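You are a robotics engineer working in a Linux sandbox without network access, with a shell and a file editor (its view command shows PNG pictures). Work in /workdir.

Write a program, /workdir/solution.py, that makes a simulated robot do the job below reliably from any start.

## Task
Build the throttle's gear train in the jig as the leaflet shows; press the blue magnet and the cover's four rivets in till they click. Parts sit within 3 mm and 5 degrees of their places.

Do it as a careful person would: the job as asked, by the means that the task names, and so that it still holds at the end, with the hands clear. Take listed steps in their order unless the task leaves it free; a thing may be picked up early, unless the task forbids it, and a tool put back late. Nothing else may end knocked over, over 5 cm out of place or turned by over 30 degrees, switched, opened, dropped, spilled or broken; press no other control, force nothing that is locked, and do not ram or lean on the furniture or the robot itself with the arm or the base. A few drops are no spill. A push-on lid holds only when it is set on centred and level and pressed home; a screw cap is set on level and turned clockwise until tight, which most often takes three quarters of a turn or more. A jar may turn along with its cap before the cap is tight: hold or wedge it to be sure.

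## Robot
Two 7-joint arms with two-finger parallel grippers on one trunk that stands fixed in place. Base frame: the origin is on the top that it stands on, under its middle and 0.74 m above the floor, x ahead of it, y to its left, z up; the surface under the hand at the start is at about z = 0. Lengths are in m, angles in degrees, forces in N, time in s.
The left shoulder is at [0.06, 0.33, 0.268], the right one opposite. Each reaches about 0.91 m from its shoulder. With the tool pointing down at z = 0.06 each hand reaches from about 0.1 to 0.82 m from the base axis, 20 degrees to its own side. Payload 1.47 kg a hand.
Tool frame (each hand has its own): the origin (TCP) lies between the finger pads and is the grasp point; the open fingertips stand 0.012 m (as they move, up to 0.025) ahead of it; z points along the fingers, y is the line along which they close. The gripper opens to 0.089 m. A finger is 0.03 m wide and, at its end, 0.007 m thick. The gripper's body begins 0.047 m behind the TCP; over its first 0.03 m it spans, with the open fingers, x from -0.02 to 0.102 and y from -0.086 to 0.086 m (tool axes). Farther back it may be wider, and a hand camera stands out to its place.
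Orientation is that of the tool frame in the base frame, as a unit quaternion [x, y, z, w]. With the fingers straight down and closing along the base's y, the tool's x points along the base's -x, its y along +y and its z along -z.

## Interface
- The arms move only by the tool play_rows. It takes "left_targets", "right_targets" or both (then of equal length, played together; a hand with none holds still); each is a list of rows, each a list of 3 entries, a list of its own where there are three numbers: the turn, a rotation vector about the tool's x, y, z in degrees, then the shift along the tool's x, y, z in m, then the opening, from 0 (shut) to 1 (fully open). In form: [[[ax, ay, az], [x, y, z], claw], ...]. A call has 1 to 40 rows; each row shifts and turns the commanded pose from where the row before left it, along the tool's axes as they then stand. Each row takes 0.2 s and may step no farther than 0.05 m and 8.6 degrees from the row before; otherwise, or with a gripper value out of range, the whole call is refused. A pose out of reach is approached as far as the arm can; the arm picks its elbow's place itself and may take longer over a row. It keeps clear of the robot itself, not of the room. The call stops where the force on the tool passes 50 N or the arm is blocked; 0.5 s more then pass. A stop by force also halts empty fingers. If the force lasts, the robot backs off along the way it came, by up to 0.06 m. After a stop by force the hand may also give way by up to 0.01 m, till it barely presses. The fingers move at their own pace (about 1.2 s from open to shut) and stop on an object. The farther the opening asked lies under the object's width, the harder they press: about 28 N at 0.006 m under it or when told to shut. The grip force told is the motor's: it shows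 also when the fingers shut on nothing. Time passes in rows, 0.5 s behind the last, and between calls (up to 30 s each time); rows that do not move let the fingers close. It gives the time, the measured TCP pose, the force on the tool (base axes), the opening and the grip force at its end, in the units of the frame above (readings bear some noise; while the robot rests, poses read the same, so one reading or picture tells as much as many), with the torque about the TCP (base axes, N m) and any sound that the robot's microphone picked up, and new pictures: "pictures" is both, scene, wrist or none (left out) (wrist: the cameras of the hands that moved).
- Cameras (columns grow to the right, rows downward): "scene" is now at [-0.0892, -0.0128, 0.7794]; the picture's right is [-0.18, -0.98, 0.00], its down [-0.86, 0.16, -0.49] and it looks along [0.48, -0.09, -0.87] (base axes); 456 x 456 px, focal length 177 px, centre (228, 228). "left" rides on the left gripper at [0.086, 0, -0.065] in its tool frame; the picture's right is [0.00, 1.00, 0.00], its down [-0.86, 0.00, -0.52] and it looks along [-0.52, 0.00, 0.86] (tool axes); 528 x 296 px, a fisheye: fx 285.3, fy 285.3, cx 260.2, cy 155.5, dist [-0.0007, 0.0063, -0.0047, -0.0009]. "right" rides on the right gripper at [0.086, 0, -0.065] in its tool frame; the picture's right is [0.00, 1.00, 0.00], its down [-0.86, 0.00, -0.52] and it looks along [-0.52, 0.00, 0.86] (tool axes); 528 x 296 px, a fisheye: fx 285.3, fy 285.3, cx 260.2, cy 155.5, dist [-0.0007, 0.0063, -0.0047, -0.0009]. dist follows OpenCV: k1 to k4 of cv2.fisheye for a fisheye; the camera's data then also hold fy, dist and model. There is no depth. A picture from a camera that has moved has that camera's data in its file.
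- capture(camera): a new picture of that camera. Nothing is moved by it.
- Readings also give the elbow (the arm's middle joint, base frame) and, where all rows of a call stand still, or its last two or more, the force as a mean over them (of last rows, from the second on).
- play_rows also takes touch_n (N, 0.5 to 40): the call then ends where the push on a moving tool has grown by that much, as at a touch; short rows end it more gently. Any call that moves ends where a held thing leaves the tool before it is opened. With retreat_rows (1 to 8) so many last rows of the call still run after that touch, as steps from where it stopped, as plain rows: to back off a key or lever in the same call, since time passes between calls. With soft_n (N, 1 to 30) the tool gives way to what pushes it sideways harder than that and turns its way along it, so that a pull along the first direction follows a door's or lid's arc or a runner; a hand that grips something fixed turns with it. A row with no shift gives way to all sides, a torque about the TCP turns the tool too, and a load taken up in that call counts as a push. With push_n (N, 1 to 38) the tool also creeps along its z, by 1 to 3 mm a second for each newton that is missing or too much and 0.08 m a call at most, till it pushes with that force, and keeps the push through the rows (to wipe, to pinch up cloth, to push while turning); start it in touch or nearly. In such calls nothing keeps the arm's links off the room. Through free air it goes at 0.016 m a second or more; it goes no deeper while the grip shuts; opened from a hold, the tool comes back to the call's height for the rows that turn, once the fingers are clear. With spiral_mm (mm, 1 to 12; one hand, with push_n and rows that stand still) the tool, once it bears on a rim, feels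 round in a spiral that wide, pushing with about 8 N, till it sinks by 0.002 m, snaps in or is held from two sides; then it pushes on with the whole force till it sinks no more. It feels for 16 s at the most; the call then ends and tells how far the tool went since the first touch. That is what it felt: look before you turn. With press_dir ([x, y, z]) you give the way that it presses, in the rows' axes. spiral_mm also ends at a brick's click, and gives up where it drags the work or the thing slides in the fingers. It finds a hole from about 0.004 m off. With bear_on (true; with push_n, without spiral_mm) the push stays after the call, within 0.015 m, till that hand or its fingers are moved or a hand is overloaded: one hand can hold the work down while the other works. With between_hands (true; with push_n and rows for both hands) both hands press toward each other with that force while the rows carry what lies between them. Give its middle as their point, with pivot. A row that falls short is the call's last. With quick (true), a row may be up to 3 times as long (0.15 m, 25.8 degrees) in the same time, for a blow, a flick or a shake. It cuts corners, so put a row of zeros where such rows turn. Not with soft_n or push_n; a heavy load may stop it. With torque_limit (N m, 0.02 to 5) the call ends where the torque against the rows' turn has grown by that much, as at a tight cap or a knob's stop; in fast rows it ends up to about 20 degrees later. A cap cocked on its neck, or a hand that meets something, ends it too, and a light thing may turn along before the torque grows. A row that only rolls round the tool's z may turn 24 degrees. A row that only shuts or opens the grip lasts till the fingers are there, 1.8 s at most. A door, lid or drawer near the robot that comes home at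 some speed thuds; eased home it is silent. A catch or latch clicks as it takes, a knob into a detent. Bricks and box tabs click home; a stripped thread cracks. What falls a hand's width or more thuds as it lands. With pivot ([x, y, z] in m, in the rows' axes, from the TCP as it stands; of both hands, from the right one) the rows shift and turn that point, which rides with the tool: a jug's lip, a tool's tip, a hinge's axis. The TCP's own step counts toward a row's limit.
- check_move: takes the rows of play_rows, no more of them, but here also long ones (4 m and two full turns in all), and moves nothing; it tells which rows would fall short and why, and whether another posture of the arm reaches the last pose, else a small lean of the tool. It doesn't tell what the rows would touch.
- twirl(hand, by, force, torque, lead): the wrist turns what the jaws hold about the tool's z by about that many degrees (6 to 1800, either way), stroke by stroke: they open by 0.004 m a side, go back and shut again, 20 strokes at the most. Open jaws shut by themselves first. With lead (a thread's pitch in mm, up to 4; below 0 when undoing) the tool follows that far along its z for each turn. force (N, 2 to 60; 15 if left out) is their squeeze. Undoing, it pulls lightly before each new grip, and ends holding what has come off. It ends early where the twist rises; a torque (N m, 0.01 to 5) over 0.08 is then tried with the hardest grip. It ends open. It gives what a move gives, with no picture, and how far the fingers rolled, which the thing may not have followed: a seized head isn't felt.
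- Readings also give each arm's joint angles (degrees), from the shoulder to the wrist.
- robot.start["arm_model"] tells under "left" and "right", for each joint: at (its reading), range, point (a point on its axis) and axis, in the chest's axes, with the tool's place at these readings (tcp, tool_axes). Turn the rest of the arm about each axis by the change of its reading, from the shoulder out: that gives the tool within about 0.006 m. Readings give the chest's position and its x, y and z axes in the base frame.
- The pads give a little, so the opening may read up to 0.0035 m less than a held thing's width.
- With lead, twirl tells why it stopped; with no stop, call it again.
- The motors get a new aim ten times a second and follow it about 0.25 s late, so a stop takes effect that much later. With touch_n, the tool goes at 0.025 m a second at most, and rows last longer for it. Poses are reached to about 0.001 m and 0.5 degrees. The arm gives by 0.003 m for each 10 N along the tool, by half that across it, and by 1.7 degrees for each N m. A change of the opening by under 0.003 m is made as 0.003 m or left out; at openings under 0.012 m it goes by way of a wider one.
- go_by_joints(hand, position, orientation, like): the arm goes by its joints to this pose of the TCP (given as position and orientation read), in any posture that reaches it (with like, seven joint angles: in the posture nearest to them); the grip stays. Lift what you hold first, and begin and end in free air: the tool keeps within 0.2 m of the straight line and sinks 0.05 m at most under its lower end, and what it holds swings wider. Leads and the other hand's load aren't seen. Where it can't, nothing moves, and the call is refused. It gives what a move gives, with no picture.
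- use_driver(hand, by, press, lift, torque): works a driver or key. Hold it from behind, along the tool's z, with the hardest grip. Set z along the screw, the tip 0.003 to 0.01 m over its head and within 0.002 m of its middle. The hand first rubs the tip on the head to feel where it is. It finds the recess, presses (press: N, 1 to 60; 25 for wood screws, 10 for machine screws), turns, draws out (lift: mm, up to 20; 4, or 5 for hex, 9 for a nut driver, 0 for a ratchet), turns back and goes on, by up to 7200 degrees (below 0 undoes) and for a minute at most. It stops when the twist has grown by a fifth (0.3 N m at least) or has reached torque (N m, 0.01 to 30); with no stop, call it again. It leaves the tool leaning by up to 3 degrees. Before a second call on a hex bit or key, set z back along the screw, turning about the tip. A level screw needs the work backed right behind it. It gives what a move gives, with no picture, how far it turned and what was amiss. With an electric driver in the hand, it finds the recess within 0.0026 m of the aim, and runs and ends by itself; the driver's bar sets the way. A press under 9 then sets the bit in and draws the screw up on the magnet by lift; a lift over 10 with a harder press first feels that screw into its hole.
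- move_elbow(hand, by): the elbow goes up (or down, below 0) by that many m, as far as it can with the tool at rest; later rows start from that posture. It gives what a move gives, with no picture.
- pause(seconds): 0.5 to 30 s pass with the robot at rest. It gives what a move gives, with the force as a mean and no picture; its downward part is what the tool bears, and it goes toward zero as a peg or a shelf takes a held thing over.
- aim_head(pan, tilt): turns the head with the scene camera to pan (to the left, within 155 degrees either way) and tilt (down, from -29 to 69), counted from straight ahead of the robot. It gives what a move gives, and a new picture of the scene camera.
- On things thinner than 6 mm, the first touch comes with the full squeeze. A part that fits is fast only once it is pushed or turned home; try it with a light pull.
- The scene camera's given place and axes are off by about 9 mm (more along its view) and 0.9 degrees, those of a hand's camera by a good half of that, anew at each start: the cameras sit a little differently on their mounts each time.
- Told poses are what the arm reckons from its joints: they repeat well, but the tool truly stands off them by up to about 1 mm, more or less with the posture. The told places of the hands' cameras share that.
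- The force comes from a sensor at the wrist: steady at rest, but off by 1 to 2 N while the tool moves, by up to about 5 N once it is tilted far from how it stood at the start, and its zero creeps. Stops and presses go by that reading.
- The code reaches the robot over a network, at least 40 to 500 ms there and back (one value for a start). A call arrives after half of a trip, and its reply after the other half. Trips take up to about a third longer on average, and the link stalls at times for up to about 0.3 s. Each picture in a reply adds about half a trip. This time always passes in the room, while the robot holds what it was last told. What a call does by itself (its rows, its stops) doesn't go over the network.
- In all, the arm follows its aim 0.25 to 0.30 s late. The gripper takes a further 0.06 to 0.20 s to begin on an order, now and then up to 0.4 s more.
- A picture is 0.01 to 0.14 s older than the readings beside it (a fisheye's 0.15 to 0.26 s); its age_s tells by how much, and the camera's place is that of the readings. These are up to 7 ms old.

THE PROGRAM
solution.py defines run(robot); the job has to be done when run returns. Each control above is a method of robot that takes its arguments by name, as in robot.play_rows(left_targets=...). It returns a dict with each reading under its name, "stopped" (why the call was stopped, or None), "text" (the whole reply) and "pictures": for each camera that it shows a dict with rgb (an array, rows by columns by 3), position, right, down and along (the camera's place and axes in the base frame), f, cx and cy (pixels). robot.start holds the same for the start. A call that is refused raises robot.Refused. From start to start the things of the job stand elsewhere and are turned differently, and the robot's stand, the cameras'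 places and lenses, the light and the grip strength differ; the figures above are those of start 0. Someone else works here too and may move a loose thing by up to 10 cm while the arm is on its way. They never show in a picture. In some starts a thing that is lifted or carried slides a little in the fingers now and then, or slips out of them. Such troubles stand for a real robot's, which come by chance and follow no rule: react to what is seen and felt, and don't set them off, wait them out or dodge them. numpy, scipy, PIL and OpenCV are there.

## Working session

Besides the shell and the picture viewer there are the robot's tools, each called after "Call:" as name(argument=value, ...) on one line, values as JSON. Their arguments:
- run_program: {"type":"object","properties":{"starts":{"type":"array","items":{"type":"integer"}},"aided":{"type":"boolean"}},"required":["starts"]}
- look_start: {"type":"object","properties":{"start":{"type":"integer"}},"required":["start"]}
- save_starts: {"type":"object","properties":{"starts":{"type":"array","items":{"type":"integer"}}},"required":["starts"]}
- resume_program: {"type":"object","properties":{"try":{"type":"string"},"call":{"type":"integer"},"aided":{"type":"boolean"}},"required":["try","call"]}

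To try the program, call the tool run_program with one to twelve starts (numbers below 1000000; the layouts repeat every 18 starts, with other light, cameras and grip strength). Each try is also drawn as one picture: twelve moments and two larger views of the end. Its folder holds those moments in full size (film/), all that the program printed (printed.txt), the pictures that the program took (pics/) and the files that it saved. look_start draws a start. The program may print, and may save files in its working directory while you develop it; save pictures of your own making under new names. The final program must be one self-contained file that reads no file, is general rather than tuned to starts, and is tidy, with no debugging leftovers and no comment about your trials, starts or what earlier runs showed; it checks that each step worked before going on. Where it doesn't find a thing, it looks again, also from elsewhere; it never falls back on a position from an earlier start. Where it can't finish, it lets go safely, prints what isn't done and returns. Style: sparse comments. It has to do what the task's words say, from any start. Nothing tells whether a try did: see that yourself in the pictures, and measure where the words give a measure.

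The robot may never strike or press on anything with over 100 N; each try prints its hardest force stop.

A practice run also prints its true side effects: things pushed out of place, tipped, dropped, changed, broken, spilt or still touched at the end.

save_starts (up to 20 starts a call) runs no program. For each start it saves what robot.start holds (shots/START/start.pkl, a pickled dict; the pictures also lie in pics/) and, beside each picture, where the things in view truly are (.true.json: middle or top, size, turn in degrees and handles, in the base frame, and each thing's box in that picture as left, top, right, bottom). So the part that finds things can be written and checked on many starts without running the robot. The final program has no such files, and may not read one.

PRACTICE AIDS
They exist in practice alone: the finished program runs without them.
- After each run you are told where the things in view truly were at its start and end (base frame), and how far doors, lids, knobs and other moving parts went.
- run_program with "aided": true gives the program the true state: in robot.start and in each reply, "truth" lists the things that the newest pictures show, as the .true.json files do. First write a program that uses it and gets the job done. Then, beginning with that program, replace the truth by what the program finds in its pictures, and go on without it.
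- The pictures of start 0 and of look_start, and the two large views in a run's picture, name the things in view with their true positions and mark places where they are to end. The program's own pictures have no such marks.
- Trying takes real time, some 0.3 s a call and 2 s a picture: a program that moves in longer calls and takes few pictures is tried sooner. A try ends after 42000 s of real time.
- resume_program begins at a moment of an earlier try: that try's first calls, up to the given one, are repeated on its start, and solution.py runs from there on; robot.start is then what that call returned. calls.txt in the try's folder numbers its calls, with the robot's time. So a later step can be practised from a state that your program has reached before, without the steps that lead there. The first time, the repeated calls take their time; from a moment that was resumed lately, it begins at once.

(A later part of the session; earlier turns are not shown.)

View /workdir/v/m.png

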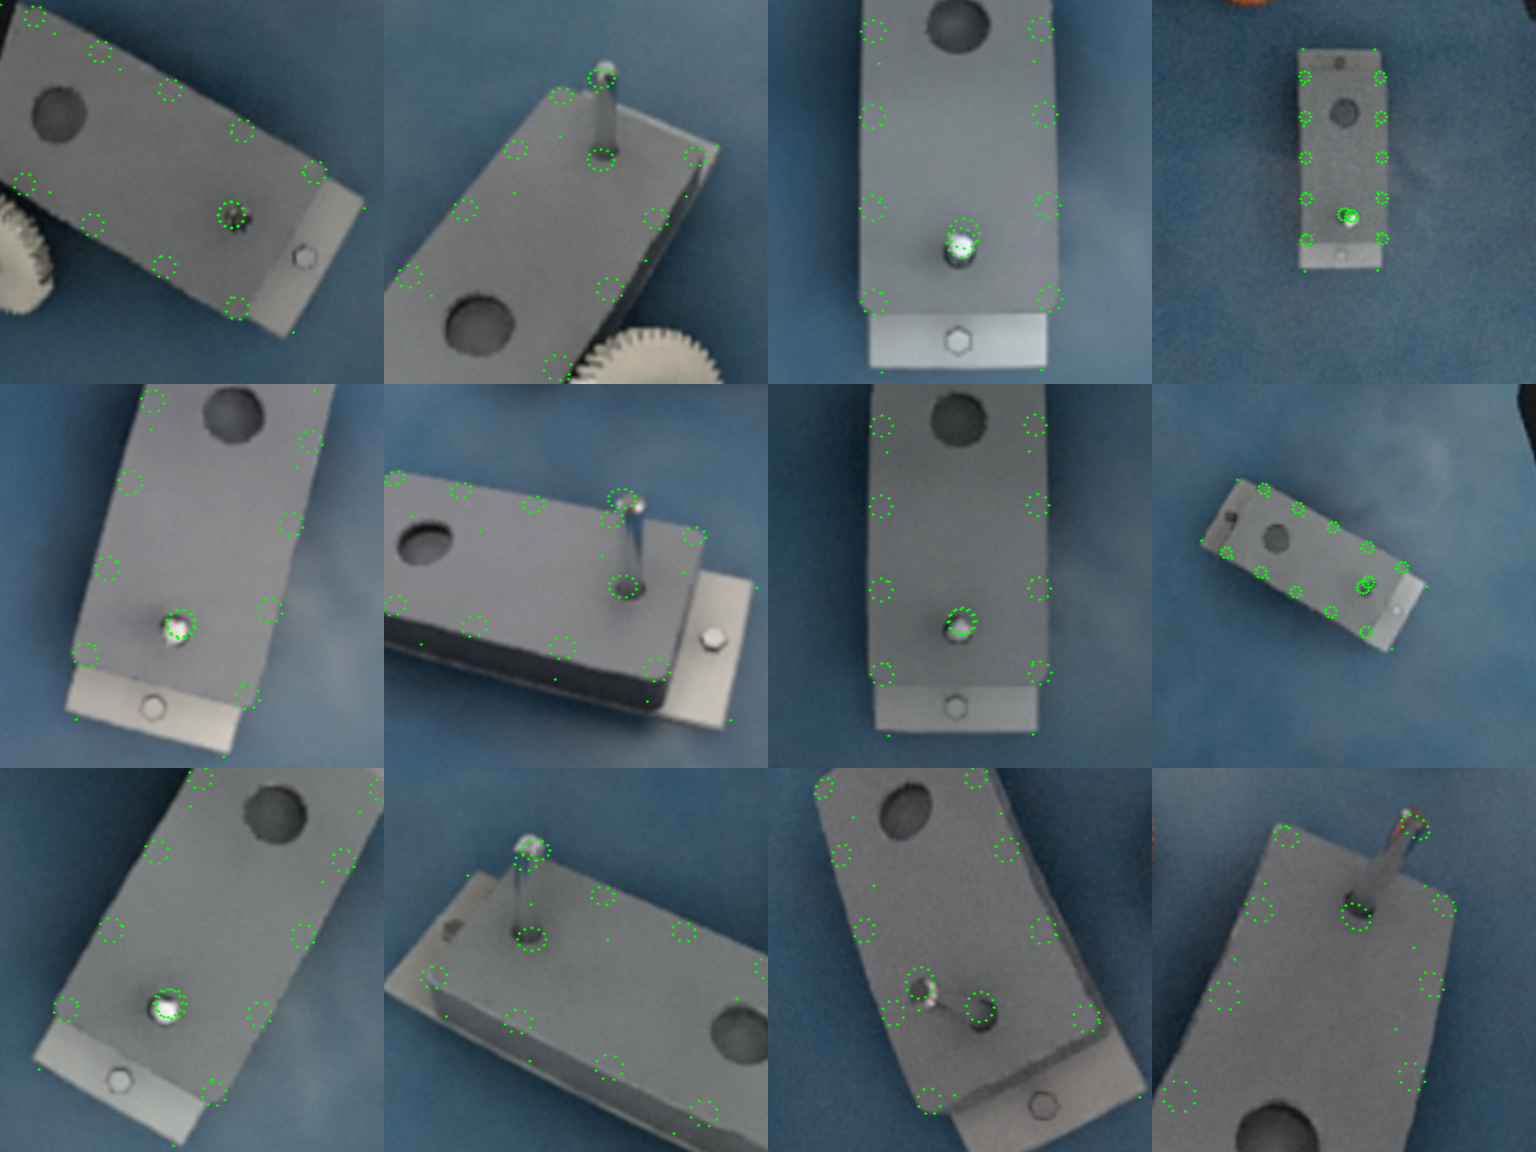

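```bash
cd /workdir && ls && cat build.sh && wc -l src/*.py && cat src/a_core.py
```

```text
__pycache__
base.py
build.sh
cam.py
devlog.py
devtruth.py
ex1.py
ex2.py
ex3.py
ex4.py
ex5.py
ex6.py
kin.py
mont.py
off.py
pics
runs
shots
solution.py
src
start0
t1.py
t2.py
t3.py
t4.py
t5.py
t6.py
v
#!/bin/bash
cd /workdir; (for f in src/*.py; do cat $f; echo; echo; done; [ -n "$1" ] && cat "$@") | python3 -c "import sys;print(sys.stdin.read().rstrip())" > solution.py; python3 -m py_compile solution.py
  433 src/a_core.py
  221 src/b_cell.py
  153 src/c_jig.py
  134 src/d_parts.py
  189 src/e_vision.py
  117 src/f_survey.py
  157 src/g_grips.py
 1404 total
"""Assembles the throttle's gear train: motor, axle, spring, gear, magnet, idler, cover, rivets."""
import cv2
import numpy as np
from scipy import ndimage as ndi
from scipy.optimize import least_squares
from scipy.spatial.transform import Rotation as Rot

MM = 1e-3
UP = np.array([0.0, 0.0, 1.0])
HANDS = ('left', 'right')


class Trouble(Exception):
    """A step did not work and may be tried again."""


# ---------------------------------------------------------------- geometry

def mm(*v):
    return np.array(v, float) * MM


def unit(v):
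    v = np.asarray(v, float)
    return v / (np.linalg.norm(v, axis=-1, keepdims=True) + 1e-12)


def norm(v):
    return float(np.linalg.norm(v))


def turn(axis, degrees):
    return Rot.from_rotvec(unit(axis) * np.radians(degrees)).as_matrix()


def angle(a, b):
    return float(np.degrees(np.arccos(np.clip(unit(a) @ unit(b), -1, 1))))


def heading(v):
    return float(np.degrees(np.arctan2(v[1], v[0])))


def swing(a, b):
    """The shortest rotation that takes direction a to direction b."""
    axis = np.cross(a, b)
    if norm(axis) < 1e-9:
        axis = np.cross(a, [0.6, 0.8, 0.0])
    return turn(axis, angle(a, b))


class Pose:
    def __init__(self, p=(0, 0, 0), R=np.eye(3)):
        self.p, self.R = np.array(p, float), np.array(R, float)

    def __matmul__(self, other):
        if isinstance(other, Pose):
            return Pose(self.p + self.R @ other.p, self.R @ other.R)
        return np.asarray(other, float) @ self.R.T + self.p

    def inv(self):
        return Pose(-self.R.T @ self.p, self.R.T)

    def moved(self, shift):
        return Pose(self.p + shift, self.R)

    def turned(self, R, about):
        return Pose(about + R @ (self.p - about), R @ self.R)

    def angle_to(self, other):
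        return float(np.degrees(Rot.from_matrix(self.R.T @ other.R).magnitude()))

    @property
    def axis(self):
        return self.R[:, 2]


def flat(x, y, yaw=0.0, z=0.0):
    return Pose([x, y, z], turn(UP, yaw))


def tool_axes(yaw, pitch=0.0, roll=0.0):
    """Fingers down at zero; with pitch they point away from the camera's side."""
    return turn(UP, yaw) @ turn([0, 1, 0], -pitch) @ turn([1, 0, 0], roll) @ np.diag([-1.0, 1.0, -1.0])


def ring(centre, radius, n=24):
    a = np.arange(n) * 2 * np.pi / n
    out = np.stack([np.cos(a), np.sin(a), 0 * a], -1)
    return np.asarray(centre) + radius * out, out


def prism(x, y, z0, z1, hx=0.0, hy=0.0, r=0.0, yaw=0.0):
    """An upright box of half sides hx, hy, grown sideways by r; all in mm."""
    return Pose(mm(x, y, (z0 + z1) / 2), turn(UP, yaw)), mm(hx, hy, (z1 - z0) / 2, r)


def placed(pose, prisms):
    return [(pose @ frame, size) for frame, size in prisms]


def distance(prisms, points, radii=0.0, reach=0.05):
    """Signed distance of each ball to the nearest prism, exact up to reach."""
    shape = points.shape[:-1]
    pts = points.reshape(-1, 3)
    rad = np.broadcast_to(radii, shape).reshape(-1)
    best = np.full(len(pts), reach)
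    for frame, size in prisms:
        off = pts - frame.p
        near = np.flatnonzero(np.einsum('ij,ij->i', off, off) < (norm(size[:3]) + size[3] + rad + reach) ** 2)
        if len(near):
            q = np.abs(off[near] @ frame.R) - size[:3]
            side = np.hypot(*np.maximum(q[:, :2], 0).T) + np.minimum(q[:, :2].max(1), 0) - size[3]
            d = np.hypot(np.maximum(side, 0), np.maximum(q[:, 2], 0)) + np.minimum(np.maximum(side, q[:, 2]), 0)
            best[near] = np.minimum(best[near], d - rad[near])
    return best.reshape(shape)


def hidden(prisms, eye, points, gap=1.5 * MM):
    """Tells for each point whether a prism stands between it and the eye."""
    out = np.zeros(len(points), bool)
    length = np.linalg.norm(eye - points, axis=1)
    for frame, size in prisms:
        o = (points - frame.p) @ frame.R
        d = unit(eye - points) @ frame.R
        d[np.abs(d) < 1e-9] = 1e-9
        half = size[:3] + [size[3], size[3], 0]
        a, b = (-half - o) / d, (half - o) / d
        t0 = np.maximum(np.minimum(a, b).max(1), gap)
        t1 = np.minimum(np.maximum(a, b).min(1), length)
        hit = np.flatnonzero((t0 < t1) & ~out)
        if len(hit) and size[3] > 0:
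            t = t0[hit, None] + (t1 - t0)[hit, None] * np.linspace(0, 1, 15)
            q = np.abs(o[hit, None, :2] + t[..., None] * d[hit, None, :2]) - size[:2]
            hit = hit[(np.linalg.norm(np.maximum(q, 0), axis=-1) < size[3]).any(1)]
        out[hit] = True
    return out


# ---------------------------------------------------------------- cameras

class View:
    """A picture; the error of the camera's mount is shared with the arm and refined there."""

    def __init__(self, picture, mount, tool=None, width=None):
        self.rgb = picture['rgb']
        self.focal = np.array([picture['f'], picture.get('fy', picture['f'])])
        self.centre = np.array([picture['cx'], picture['cy']])
        self.dist = picture.get('dist')
        axes = np.array([picture['right'], picture['down'], picture['along']]).T
        self.told = Pose(picture['position'], Rot.from_matrix(axes).as_matrix())
        self.mount, self.tool, self.width, self.shades = mount, tool, width, None
        self.size = np.array(self.rgb.shape[1::-1])
        self.colour = self.rgb.astype(np.float32)
        self.grey = self.colour.mean(2)
        self.light = np.log(self.grey + 10)
        self.blue = (self.colour[..., 2] - self.colour[..., 0]) / (self.colour[..., 2] + self.colour[..., 0] + 10)

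    def pose(self, error=None):
        e = self.mount if error is None else error
        return self.told @ Pose(e[:3], Rot.from_rotvec(e[3:]).as_matrix())

    @property
    def eye(self):
        return self.told @ self.mount[:3]

    def _stretch(self, t):
        if self.dist is None:
            return np.tan(t) / t
        k, t2 = self.dist, t * t
        return 1 + t2 * (k[0] + t2 * (k[1] + t2 * (k[2] + t2 * k[3])))

    def project(self, points, error=None):
        q = self.pose(error).inv() @ points
        r = np.hypot(q[..., 0], q[..., 1]) + 1e-12
        t = np.arctan2(r, q[..., 2])
        return q[..., :2] * (t * self._stretch(np.minimum(t, 1.3)) / r)[..., None] * self.focal + self.centre

    def rays(self, uv):
        xy = (np.asarray(uv, float) - self.centre) / self.focal
        td = np.linalg.norm(xy, axis=-1, keepdims=True) + 1e-12
        t = td
        for _ in range(4):
            t = td / self._stretch(t)
        return np.concatenate([np.sin(t) * xy / td, np.cos(t)], -1) @ self.pose().R.T

    def on_level(self, uv, z):
        d = self.rays(uv)
        return self.eye + d * (z - self.eye[2]) / np.minimum(d[..., 2:], -1e-3)

    def inside(self, uv, border=3):
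        return ((uv > border) & (uv < self.size - 1 - border)).all(-1)

    def sample(self, image, points):
        uv = self.project(points).astype(np.float32)
        return cv2.remap(image, uv[..., 0], uv[..., 1], cv2.INTER_LINEAR)

    def edges(self, image, uv, normal, reach):
        """Where the image rises most steeply along each normal, and how steeply."""
        s = np.arange(-reach - 0.75, reach + 0.76, 0.25)
        q = (uv[:, None] + s[:, None] * normal[:, None])
        v = ndi.map_coordinates(ndi.spline_filter(image, output=np.float32), [q[..., 1], q[..., 0]],
                                prefilter=False, mode='nearest')
        g = v[:, 4:] - v[:, :-4]
        i, k = g[:, 1:-1].argmax(1) + 1, np.arange(len(uv))
        a, b, c = g[k, i - 1], g[k, i], g[k, i + 1]
        off = s[i + 2] + 0.25 * np.clip(0.5 * (a - c) / np.minimum(a - 2 * b + c, -1e-9), -1, 1)
        return uv + off[:, None] * normal, b * ((b >= a) & (b >= c) & self.inside(uv))

    def normals(self, points, along, outward):
        uv = self.project(points)
        t = self.project(points + 1e-4 * along) - uv
        n = unit(np.stack([t[:, 1], -t[:, 0]], -1))
        return uv, n * np.sign(((self.project(points + 1e-4 * outward) - uv) * n).sum(1))[:, None]


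def plane_grid(pose, half_x, half_y, step):
    x, y = np.meshgrid(np.arange(-half_x, half_x + step / 2, step),
                       np.arange(-half_y, half_y + step / 2, step), indexing='ij')
    return pose @ np.stack([x, y, 0 * x], -1)


# ---------------------------------------------------------------- the arm

FULL_OPEN = 0.0888
CAMERA = Pose([0.086, 0, -0.065], [[0, -0.857, -0.516], [1, 0, 0], [0, -0.516, 0.857]])


def tip_reach(width):
    """How far the fingertips stand ahead of the TCP at this opening."""
    return MM * float(np.interp(width / MM, [0, 8, 18, 27, 40, 53, 71, 89],
                                [24.4, 25.0, 25.2, 25.0, 24.2, 22.6, 18.5, 12.3]))


def finger_prisms(width):
    w, tip = width / MM / 2, tip_reach(width) / MM
    return [prism(0, s * (w + t / 2), tip - back, tip - front, 15, t / 2)
            for s in (-1, 1) for t, front, back in ((6.5, 0, 10), (12.5, 10, 37), (18, 37, 60))]


def hand_balls(width):
    """Balls (x, y, z, radius) that stand for the gripper, in the tool frame."""
    w, tip = width / MM / 2, tip_reach(width) / MM
    knee = np.array([np.interp(2 * w, [0, 35, 89], v) for v in ([48, 62, 80], [-44, -49, -67])])
    balls = []
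    for s in (-1, 1):
        for x in np.linspace(-13.5, 13.5, 9):
            balls += [(x, s * (w + y), tip - z, 1.5) for y in (1.5, 5) for z in (1.5, 5, 8.5)]
        for x in np.linspace(-12, 12, 5):
            balls += [(x, s * (w + y), tip - z, 3) for y in (3, 9.5) for z in (13, 19, 25, 31, 37)]
        root = np.array([w + 9, tip - 42])
        for f in np.linspace(0, 1, 6):
            y, z = root + f * (knee - root)
            balls += [(0, s * y, z, 8)] + [(x, s * ((w + 6) * (1 - f) + 18 * f), root[1] - f * 25, 7) for x in (-8, 8)]
        balls += [(0, s * (knee[0] + 50) / 2, (knee[1] - 85) / 2, 8)]
    for z, hx in ((-55, 13), (-68, 16), (-85, 20), (-105, 24), (-125, 27), (-145, 29)):
        balls += [(x, y, z, 9) for x in (-hx, 0, hx) for y in np.linspace(-45, 45, 7)]
    balls += [(x, y, z, 10) for x, z in ((84, -72), (97, -66), (103, -80), (90, -86)) for y in (-5, 5)]
    balls += [(x, 0, -120 + 0.66 * (x - 37), 9) for x in (45, 60, 75)]
    balls += [(0, 0, z, 44) for z in (-175, -205, -235, -262)]
    return np.array(balls) * MM


class Chain:
    """Kinematics of one arm, for many postures at once."""

    def __init__(self, start, hand):
        model = start['arm_model'][hand]
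        chest = Pose(start['chest position'], np.array(start['chest axes']).T)
        self.rest, self.limits = np.array(model['at']), np.array(model['range'])
        self.points, self.axes = chest @ model['point'], unit(np.array(model['axis']) @ chest.R.T)
        self.tool = chest @ Pose(model['tcp'], Rot.from_matrix(np.array(model['tool_axes']).T).as_matrix())
        self.cross = np.cross(np.eye(3), self.axes[:, None])
        self.shoulder = self.points[0]

    def forward(self, q):
        a = np.radians(np.atleast_2d(q) - self.rest)[..., None, None]
        steps = np.eye(3) + np.sin(a) * self.cross + (1 - np.cos(a)) * (self.cross @ self.cross)
        R, t = np.broadcast_to(np.eye(3), (len(a), 3, 3)), np.zeros((len(a), 3))
        points, axes = [], []
        for i in range(7):
            points.append(R @ self.points[i] + t)
            axes.append(R @ self.axes[i])
            R = R @ steps[:, i]
            t = points[-1] - R @ self.points[i]
        return R @ self.tool.p + t, R @ self.tool.R, np.stack(points, 1), np.stack(axes, 1)

    def pose(self, q):
        p, R, _, _ = self.forward(q)
        return Pose(p[0], R[0])

    def solve(self, poses, seeds, rounds=30):
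        """Joint angles for the poses, the third joint held near its seed, and their strain."""
        goal_p, goal_R = np.array([x.p for x in poses]), np.array([x.R for x in poses])
        q = np.array(seeds, float)
        third = q[:, 2].copy()
        for k in range(rounds):
            p, R, points, axes = self.forward(q)
            error = np.hstack([goal_p - p, 0.3 * Rot.from_matrix(goal_R @ R.transpose(0, 2, 1)).as_rotvec()])
            J = np.concatenate([np.cross(axes, p[:, None] - points), 0.3 * axes], 2)
            inverse = J @ np.linalg.inv(J.transpose(0, 2, 1) @ J + 1e-4 * np.eye(6))
            pull = np.zeros_like(q)
            if k < rounds - 6:
                pull[:, 2] = 0.6 * (third - q[:, 2])
            step = pull + (inverse @ (np.degrees(error) - (pull[:, None] @ J)[:, 0])[..., None])[..., 0]
            q += step * np.minimum(1, 30 / (np.abs(step).max(1, keepdims=True) + 1e-9))
        q[:, 0::2] = (q[:, 0::2] + 180) % 360 - 180
        return q, np.where(np.linalg.norm(error, axis=1) < 3e-4, self.strain(q), np.inf)

    def strain(self, q):
        """Low for an easy posture with the elbow up, infinite at a joint's limit."""
        room = np.minimum(q - self.limits[:, 0], self.limits[:, 1] - q)
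        tight = (np.maximum(0, 1 - room / [50, 30, 50, 15, 40, 30, 55]) ** 2).sum(1)
        cost = 3 * tight + (q[:, 2] / 70) ** 2 + (q[:, 4] / 130) ** 2 + np.maximum(0, 1 - q[:, 3] / 50) ** 2 * 6
        cost += np.maximum(0, 1 - np.abs(q[:, 5]) / 20) ** 2 + 0.3 * (q[:, 5] < 0)
        return np.where((room > [8, 6, 8, 3, 8, 6, 8]).all(1), cost, np.inf)

    def postures(self, poses):
        """For each pose a few postures and their strains."""
        options = [(0, 0, 50), (45, 0, 50), (-45, 0, 50), (0, 100, 60), (0, -100, 60), (0, 0, -40)]
        seeds = []
        for pose in poses:
            wrist = pose.p - 0.25 * pose.axis - self.shoulder
            first = heading(wrist) * np.sign(self.axes[0, 2])
            seeds += [[first, 0, third, 130, fifth, sixth, 0] for third, fifth, sixth in options]
        seeds = np.array(seeds, float)
        goals = [pose for pose in poses for _ in options]
        _, R, _, axes = self.forward(seeds)
        want = np.array([g.R[:, 1] for g in goals])
        seeds[:, 6] = np.degrees(np.arctan2((np.cross(R[:, :, 1], want) * axes[:, 6]).sum(1),
                                            (R[:, :, 1] * want).sum(1)))
        q, cost = self.solve(goals, seeds)
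        return q.reshape(len(poses), -1, 7), cost.reshape(len(poses), -1)

    def link_balls(self, q):
        """Centres of balls along upper arm, forearm and wrist, and their radii."""
        p, R, points, axes = self.forward(q)
        shoulder, elbow, wrist = points[:, 1], points[:, 3], points[:, 5]
        flange = p - 0.25 * R[:, :, 2]
        bend = wrist + axes[:, 4] * (((elbow - wrist) * axes[:, 4]).sum(1, keepdims=True) * 0.65)
        runs = [(shoulder, elbow, 5, 0.075), (elbow, bend, 3, 0.07), (bend, wrist, 5, 0.052), (wrist, flange, 3, 0.05)]
        centres = [a + f * (b - a) for a, b, n, _ in runs for f in np.linspace(0, 1, n + 1)[1:]]
        centres += [wrist + s * 0.035 * axes[:, 5] for s in (-1, 1)]
        return np.stack(centres, 1), np.array([r for _, _, n, r in runs for _ in range(n)] + [0.05, 0.05])


class Arm:
    def __init__(self, robot, hand, readings):
        self.robot, self.hand, self.readings = robot, hand, readings
        self.chain = Chain(robot.start, hand)
        self.mount = np.zeros(6)
        self.aim = self.pose
        self.opening = self.width
        self.held = self.parking = self.jig = None

    def read(self, name):
        return np.array(self.readings[f'{self.hand}_{name}'], float)

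    @property
    def pose(self):
        return Pose(self.read('position'), Rot.from_quat(self.read('orientation')).as_matrix())

    @property
    def joints(self):
        return self.read('joint angles')

    @property
    def width(self):
        return float(self.read('gripper_width'))

    @property
    def force(self):
        return self.read('contact_force')

    def call(self, control, **arguments):
        reply = getattr(self.robot, control)(**arguments)
        self.readings.update(reply)
        return reply

    def play(self, rows, **options):
        return self.call('play_rows', **{f'{self.hand}_targets': rows}, **options)

    def row(self, rotation=(0, 0, 0), shift=(0, 0, 0)):
        return [[float(v) for v in rotation], [float(v) for v in shift], min(1.0, self.opening / FULL_OPEN)]

    def line(self, goal, step=0.03, **options):
        """Moves the tool straight to the goal."""
        start = self.aim
        rotation = Rot.from_matrix(start.R.T @ goal.R).as_rotvec()
        n = int(np.clip(np.ceil(max(norm(goal.p - start.p) / step, np.degrees(norm(rotation)) / 7)), 1, 40))
        rows = [self.row(np.degrees(rotation) / n,
                         (goal.p - start.p) / n @ start.R @ Rot.from_rotvec(rotation * i / n).as_matrix())
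                for i in range(n)]
        reply = self.play(rows, **options)
        self.aim = self.pose if reply['stopped'] else goal
        return reply

    def settle(self, goal, within=0.3 * MM, tries=5):
        """Moves in free air till the measured pose is the goal."""
        if norm(goal.p - self.aim.p) > 2 * MM or goal.angle_to(self.aim) > 1:
            if self.line(goal)['stopped']:
                raise Trouble('the hand met something')
        for _ in range(tries):
            miss, askew = goal.p - self.pose.p, self.pose.angle_to(goal) > 0.6
            if norm(miss * [1, 1, 0.5]) < within and not askew:
                break
            R = goal.R @ self.pose.R.T @ self.aim.R if askew else self.aim.R
            if self.line(Pose(self.aim.p + miss * (1 if norm(miss) > 1.2 * MM else 0.7), R))['stopped']:
                raise Trouble('the hand met something')
        if norm(goal.p - self.pose.p) > 2.5 * MM:
            raise Trouble('a pose is out of reach')
        if norm(self.aim.p - self.pose.p) > 1.5 * MM or self.aim.angle_to(self.pose) > 1:
            self.aim = self.pose

    def swing_to(self, q):
        goal = self.chain.pose(q)
        try:
            reply = self.call('go_by_joints', hand=self.hand, position=goal.p.tolist(),
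                              orientation=Rot.from_matrix(goal.R).as_quat().tolist(), like=[float(v) for v in q])
        except self.robot.Refused as refusal:
            raise Trouble(f'a move was refused: {refusal}')
        self.aim = self.pose if reply['stopped'] else goal
        if reply['stopped'] or norm(self.pose.p - goal.p) > 5 * MM:
            self.aim = self.pose
            raise Trouble('the arm did not get there')

    def grip(self, width):
        self.opening = width
        return self.play([self.row()])

    def look(self):
        picture = self.call('capture', camera=self.hand)['pictures'][self.hand]
        return View(picture, self.mount, self.pose, self.width)
```

```bash
cd /workdir && cat src/b_cell.py
```

```text
# ---------------------------------------------------------------- the things of the job

# The jig's frame lies on the bench under the throttle shaft; its y runs to the motor's pocket.
FLOOR, POST_TOP, BOSS_TOP, SHAFT_TOP = 77, 99, 85, 114
AXLE_Y, MOTOR_Y = 36, 62
POSTS = [(-52.15, 0), (-43.15, MOTOR_Y), (43.15, MOTOR_Y), (52.15, 0)]
JIG_HOLES = [(x, y, POST_TOP, 3.28) for x, y in POSTS] + [(0, AXLE_Y, BOSS_TOP, 3.2), (0, MOTOR_Y, FLOOR, 15.3)]


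def egg(z0, z1, big, small):
    """The housing's outline: round at both ends and tapered between them."""
    slope = np.degrees(np.arcsin((big - small) / MOTOR_Y))
    half = MOTOR_Y / 2 * np.cos(np.radians(slope))
    return ([prism(0, 0, z0, z1, r=big), prism(0, MOTOR_Y, z0, z1, r=small)]
            + [prism(s * (big - small) / 2, MOTOR_Y / 2, z0, z1, 0, half, small, s * slope) for s in (-1, 1)])


def wall(z0, z1, big, small):
    """A thin wall along that outline."""
    corners = ([(big * np.cos(a), big * np.sin(a)) for a in np.radians(np.linspace(172, 368, 7))]
               + [(small * np.cos(a), MOTOR_Y + small * np.sin(a)) for a in np.radians(np.linspace(8, 172, 5))])
    pairs = zip(np.array(corners), np.roll(corners, -1, 0))
    return [prism(*(a + b) / 2, z0, z1, norm(b - a) / 2, 0, 1.4, heading(b - a)) for a, b in pairs]


JIG = (egg(68, FLOOR, 37, 28) + wall(FLOOR, 83, 31.5, 22.5)
       + [prism(x, y, 70, POST_TOP, r=6.5) for x, y in POSTS]
       + [prism(0, y, 70, FLOOR, abs(x), 0, 8.5) for x, y in POSTS[:2]]
       + [prism(0, 0, FLOOR, SHAFT_TOP, r=4.3), prism(0, 0, FLOOR, 87, r=11.3),
          prism(0, AXLE_Y, FLOOR, BOSS_TOP, r=5.5), prism(0, MOTOR_Y, 12, 70, r=20),
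          prism(0, 0, 12, 70, 52, 26), prism(54, 0, 12, 58, 7, 46), prism(0, 28, 0, 11, 65, 85)]
       + [prism(x, y, 11, 18, r=6) for x in (-55, 55) for y in (-47, 103)])
MAST = [prism(0, 0, 0, 60, r=52), prism(10, 0, 40, 106, 63, 27), prism(-30, 0, 0, 800, 45, 5, 18)]
SIGN_FRAME = [prism(585, 0, 270, 1200, 200, 1200)]
UNKNOWN = [prism(420, 0, 0, 268, 180, 700), prism(100, 0, 0, 118, 300, 500)]


class Cell:
    """Both arms and what is known to stand around them."""

    def __init__(self, robot):
        self.readings = dict(robot.start)
        self.arms = {hand: Arm(robot, hand, self.readings) for hand in HANDS}
        self.jig = None
        self.fixtures = {}
        self.parts = []
        self.views = []

    def other(self, arm):
        return self.arms['left' if arm.hand == 'right' else 'right']

    def part(self, name):
        return next(part for part in self.parts if part.name == name and not part.fitted)

    def solids(self, without=()):
        out = MAST + [p for prisms in self.fixtures.values() for p in prisms]
        for part in self.parts:
            if part.pose is not None and part not in without:
                out = out + part.prisms()
        return out

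    def bases(self):
        return [prism(*arm.chain.shoulder[:2] / MM, 0, 200, r=64) for arm in self.arms.values()]

    def hand_room(self, poses, width, without=()):
        """The gripper's least distance from the things around it, for each pose."""
        balls = hand_balls(width)
        points = np.array([pose @ balls[:, :3] for pose in poses])
        room = distance(self.solids(without) + self.bases(), points, balls[:, 3], 0.02)
        return np.minimum(room, points[..., 2] - balls[:, 3]).min(1)

    def arm_room(self, arm, q, other_q=None):
        """The least distance of the arm's links from the things and of all of it from the robot."""
        links, radii = arm.chain.link_balls(q)
        room = np.minimum(distance(self.solids(), links, radii), links[..., 2] - radii).min(1)
        p, R, _, _ = arm.chain.forward(q)
        coarse = mm((0, 0, 0, 35), (0, 35, -60, 45), (0, -35, -60, 45), (0, 0, -120, 58), (90, 0, -78, 28),
                    (0, 0, -190, 45))
        hand = p[:, None] + coarse[:, :3] @ R.transpose(0, 2, 1)
        mine, my_radii = np.concatenate([links, hand], 1), np.r_[radii, coarse[:, 3]]

        def gap(a, ra, b, rb):
            return (np.linalg.norm(a[:, :, None] - b[:, None], axis=-1) - ra[:, None] - rb).min((1, 2))

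        other = self.other(arm)
        other_q = other.joints if other_q is None else other_q
        theirs = np.vstack([other.chain.link_balls(other_q)[0][0], other.chain.pose(other_q) @ coarse[:, :3],
                            other.chain.shoulder])
        room = np.minimum(room, gap(mine, my_radii, theirs[None], np.r_[my_radii, 0.095]) - 0.05)
        own = np.concatenate([np.broadcast_to(arm.chain.shoulder, (len(p), 1, 3)), links[:, :5]], 1)
        room = np.minimum(room, gap(mine[:, 12:], my_radii[12:], own, np.r_[0.095, radii[:5]]) + 0.01)
        room = np.minimum(room, gap(hand, coarse[:, 3], links[:, 6:11], radii[6:11]) + 0.01)
        return np.minimum(room, distance(self.bases(), links[:, 8:], radii[8:]).min(1) + 0.01)

    def swing_room(self, arm, q0, q1):
        q = np.linspace(q0, q1, int(np.abs(q1 - q0).max() / 3) + 3)
        poses = [Pose(p, R) for p, R in zip(*arm.chain.forward(q)[:2])]
        room = np.minimum(self.hand_room(poses, arm.width), self.arm_room(arm, q) + 0.01)
        if arm.held:
            outline = arm.held.grasp @ arm.held.outline()
            points = np.array([pose @ outline for pose in poses])
            room = np.minimum(room, np.minimum(distance(self.solids(), points), points[..., 2]).min(1))
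        return room

    def raised(self, arm, q, rise):
        high, cost = arm.chain.solve([arm.chain.pose(q).moved(UP * rise)], [q], 16)
        return high[0] if np.isfinite(cost[0]) else q

    def home(self, arm, near, outward=0.0, ahead=0.3):
        """A posture with the hand high in front of the shoulder."""
        side = np.sign(arm.chain.shoulder[1])
        spot = arm.chain.shoulder + turn(UP, side * outward) @ [ahead, 0, 0.08]
        q, cost = arm.chain.postures([Pose(spot, tool_axes(yaw)) for yaw in range(0, 360, 30)])
        q, cost = q[:, 0], cost[:, 0]
        return q[np.argmin(cost + np.abs(q[:, 6] - near[6]) / 90)]

    def route(self, arm, goal):
        start = arm.joints

        def free(a, b):
            room = self.swing_room(arm, a, b)
            return room.min() > min(0.015, 0.8 * room[0], 0.8 * room[-1])

        if free(start, goal):
            return [goal]
        for rise in (0.06, 0.13, 0.22):
            a, b = self.raised(arm, start, rise), self.raised(arm, goal, rise)
            home = self.home(arm, (start + goal) / 2)
            for stops in ([b], [a], [a, b], [a, home, b]):
                stops = stops + [goal]
                if all(free(x, y) for x, y in zip([start] + stops, stops)):
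                    return stops
        return None

    def travel(self, arm, goal):
        """Brings the arm to a posture; the other arm makes way."""
        self.park(self.other(arm))
        self.follow(arm, goal)

    def follow(self, arm, goal):
        stops = self.route(arm, goal)
        if stops is None:
            raise Trouble('no free way for the arm')
        while stops:
            q = np.linspace(arm.joints, stops[0], 9)
            p = arm.chain.forward(q)[0]
            bow = np.linalg.norm(p - np.linspace(p[0], p[-1], 9), axis=1).max()
            if bow > 0.12 or p[:, 2].min() < min(p[0, 2], p[-1, 2]) - 0.03:
                stops.insert(0, q[4])
            elif np.abs(q[-1] - q[0]).max() > 0.3:
                arm.swing_to(stops.pop(0))
            else:
                stops.pop(0)

    def parking(self, arm):
        """A posture as far out to the arm's own side as the sign's frame allows."""
        if arm.parking is None:
            for outward in (-30, -15, 0, 15, 30, 45, 60):
                q = self.home(arm, np.zeros(7), outward, 0.27)
                links, radii = arm.chain.link_balls(q)
                if arm.parking is not None and distance(self.fixtures['sign'], links, radii).min() < 0.025:
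                    break
                arm.parking = q
        return arm.parking

    def park(self, arm):
        goal = self.parking(arm)
        if np.abs(arm.joints - goal).max() > 5:
            self.follow(arm, goal)

    def ranked(self, arm, poses, extra):
        """Safe postures for the poses, best first, as (cost, index of the pose, joint angles)."""
        q, cost = arm.chain.postures(poses)
        index, option = np.nonzero(np.isfinite(cost))
        if not len(index):
            return []
        q = q[index, option]
        room = self.arm_room(arm, q, self.parking(self.other(arm)))
        cost = (cost[index, option] + np.asarray(extra)[index] + np.maximum(0, 0.03 - room) * 60
                + np.abs(q - arm.joints).max(1) / 400 + (np.maximum(0, q[:, 0] - 35) / 35) ** 2)
        return [(cost[k], index[k], q[k]) for k in np.argsort(cost) if room[k] > 0.005]

    def sight(self, view_or_pose, points, width, without=()):
        """Tells for each point whether the fingers and the known things leave it in sight."""
        if isinstance(view_or_pose, View):
            tool, eye = view_or_pose.tool, view_or_pose.eye
        else:
            tool, eye = view_or_pose, view_or_pose @ CAMERA.p
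        fingers = [(frame, size + mm(2, 2, 2, 0)) for frame, size in finger_prisms(width)]
        return ~hidden(self.solids(without) + placed(tool, fingers), eye, points)

    def look(self, arm):
        self.views.append(arm.look())
        return self.views[-1]

    def look_at(self, target, distance_to, slants=(0,), arms=None, avoid=(), without=()):
        """Takes a picture centred on the target, from another side than the given eyes."""
        plans = []
        for arm in arms or self.arms.values():
            poses, extra = [], []
            for k, slant in enumerate(slants):
                for yaw in range(0, 360, 30):
                    R = tool_axes(yaw, slant - 31)
                    eye = target - R @ CAMERA.axis * distance_to
                    poses.append(Pose(eye - R @ CAMERA.p, R))
                    extra.append(0.3 * k + sum(max(0, 1 - angle(eye - target, e - target) / 45) * 6 for e in avoid))
            room = self.hand_room(poses, arm.width)
            around = ring(target, 0.008, 6)[0]
            keep = [k for k, pose in enumerate(poses) if room[k] > 0.012]
            extra = [extra[k] + 0.4 * (np.abs(arm.joints - self.parking(arm)).max() < 5) + (
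                0 if 'unknown' in self.fixtures else 8 * (~self.sight(poses[k], around, arm.width, without)).mean())
                for k in keep]
            if keep:
                plans += [(cost, arm, q) for cost, _, q in self.ranked(arm, [poses[k] for k in keep], extra)[:3]]
        for _, arm, q in sorted(plans, key=lambda plan: plan[0]):
            try:
                self.travel(arm, q)
                return self.look(arm)
            except Trouble as trouble:
                print('looking:', trouble)
        raise Trouble('no place to look from')
```

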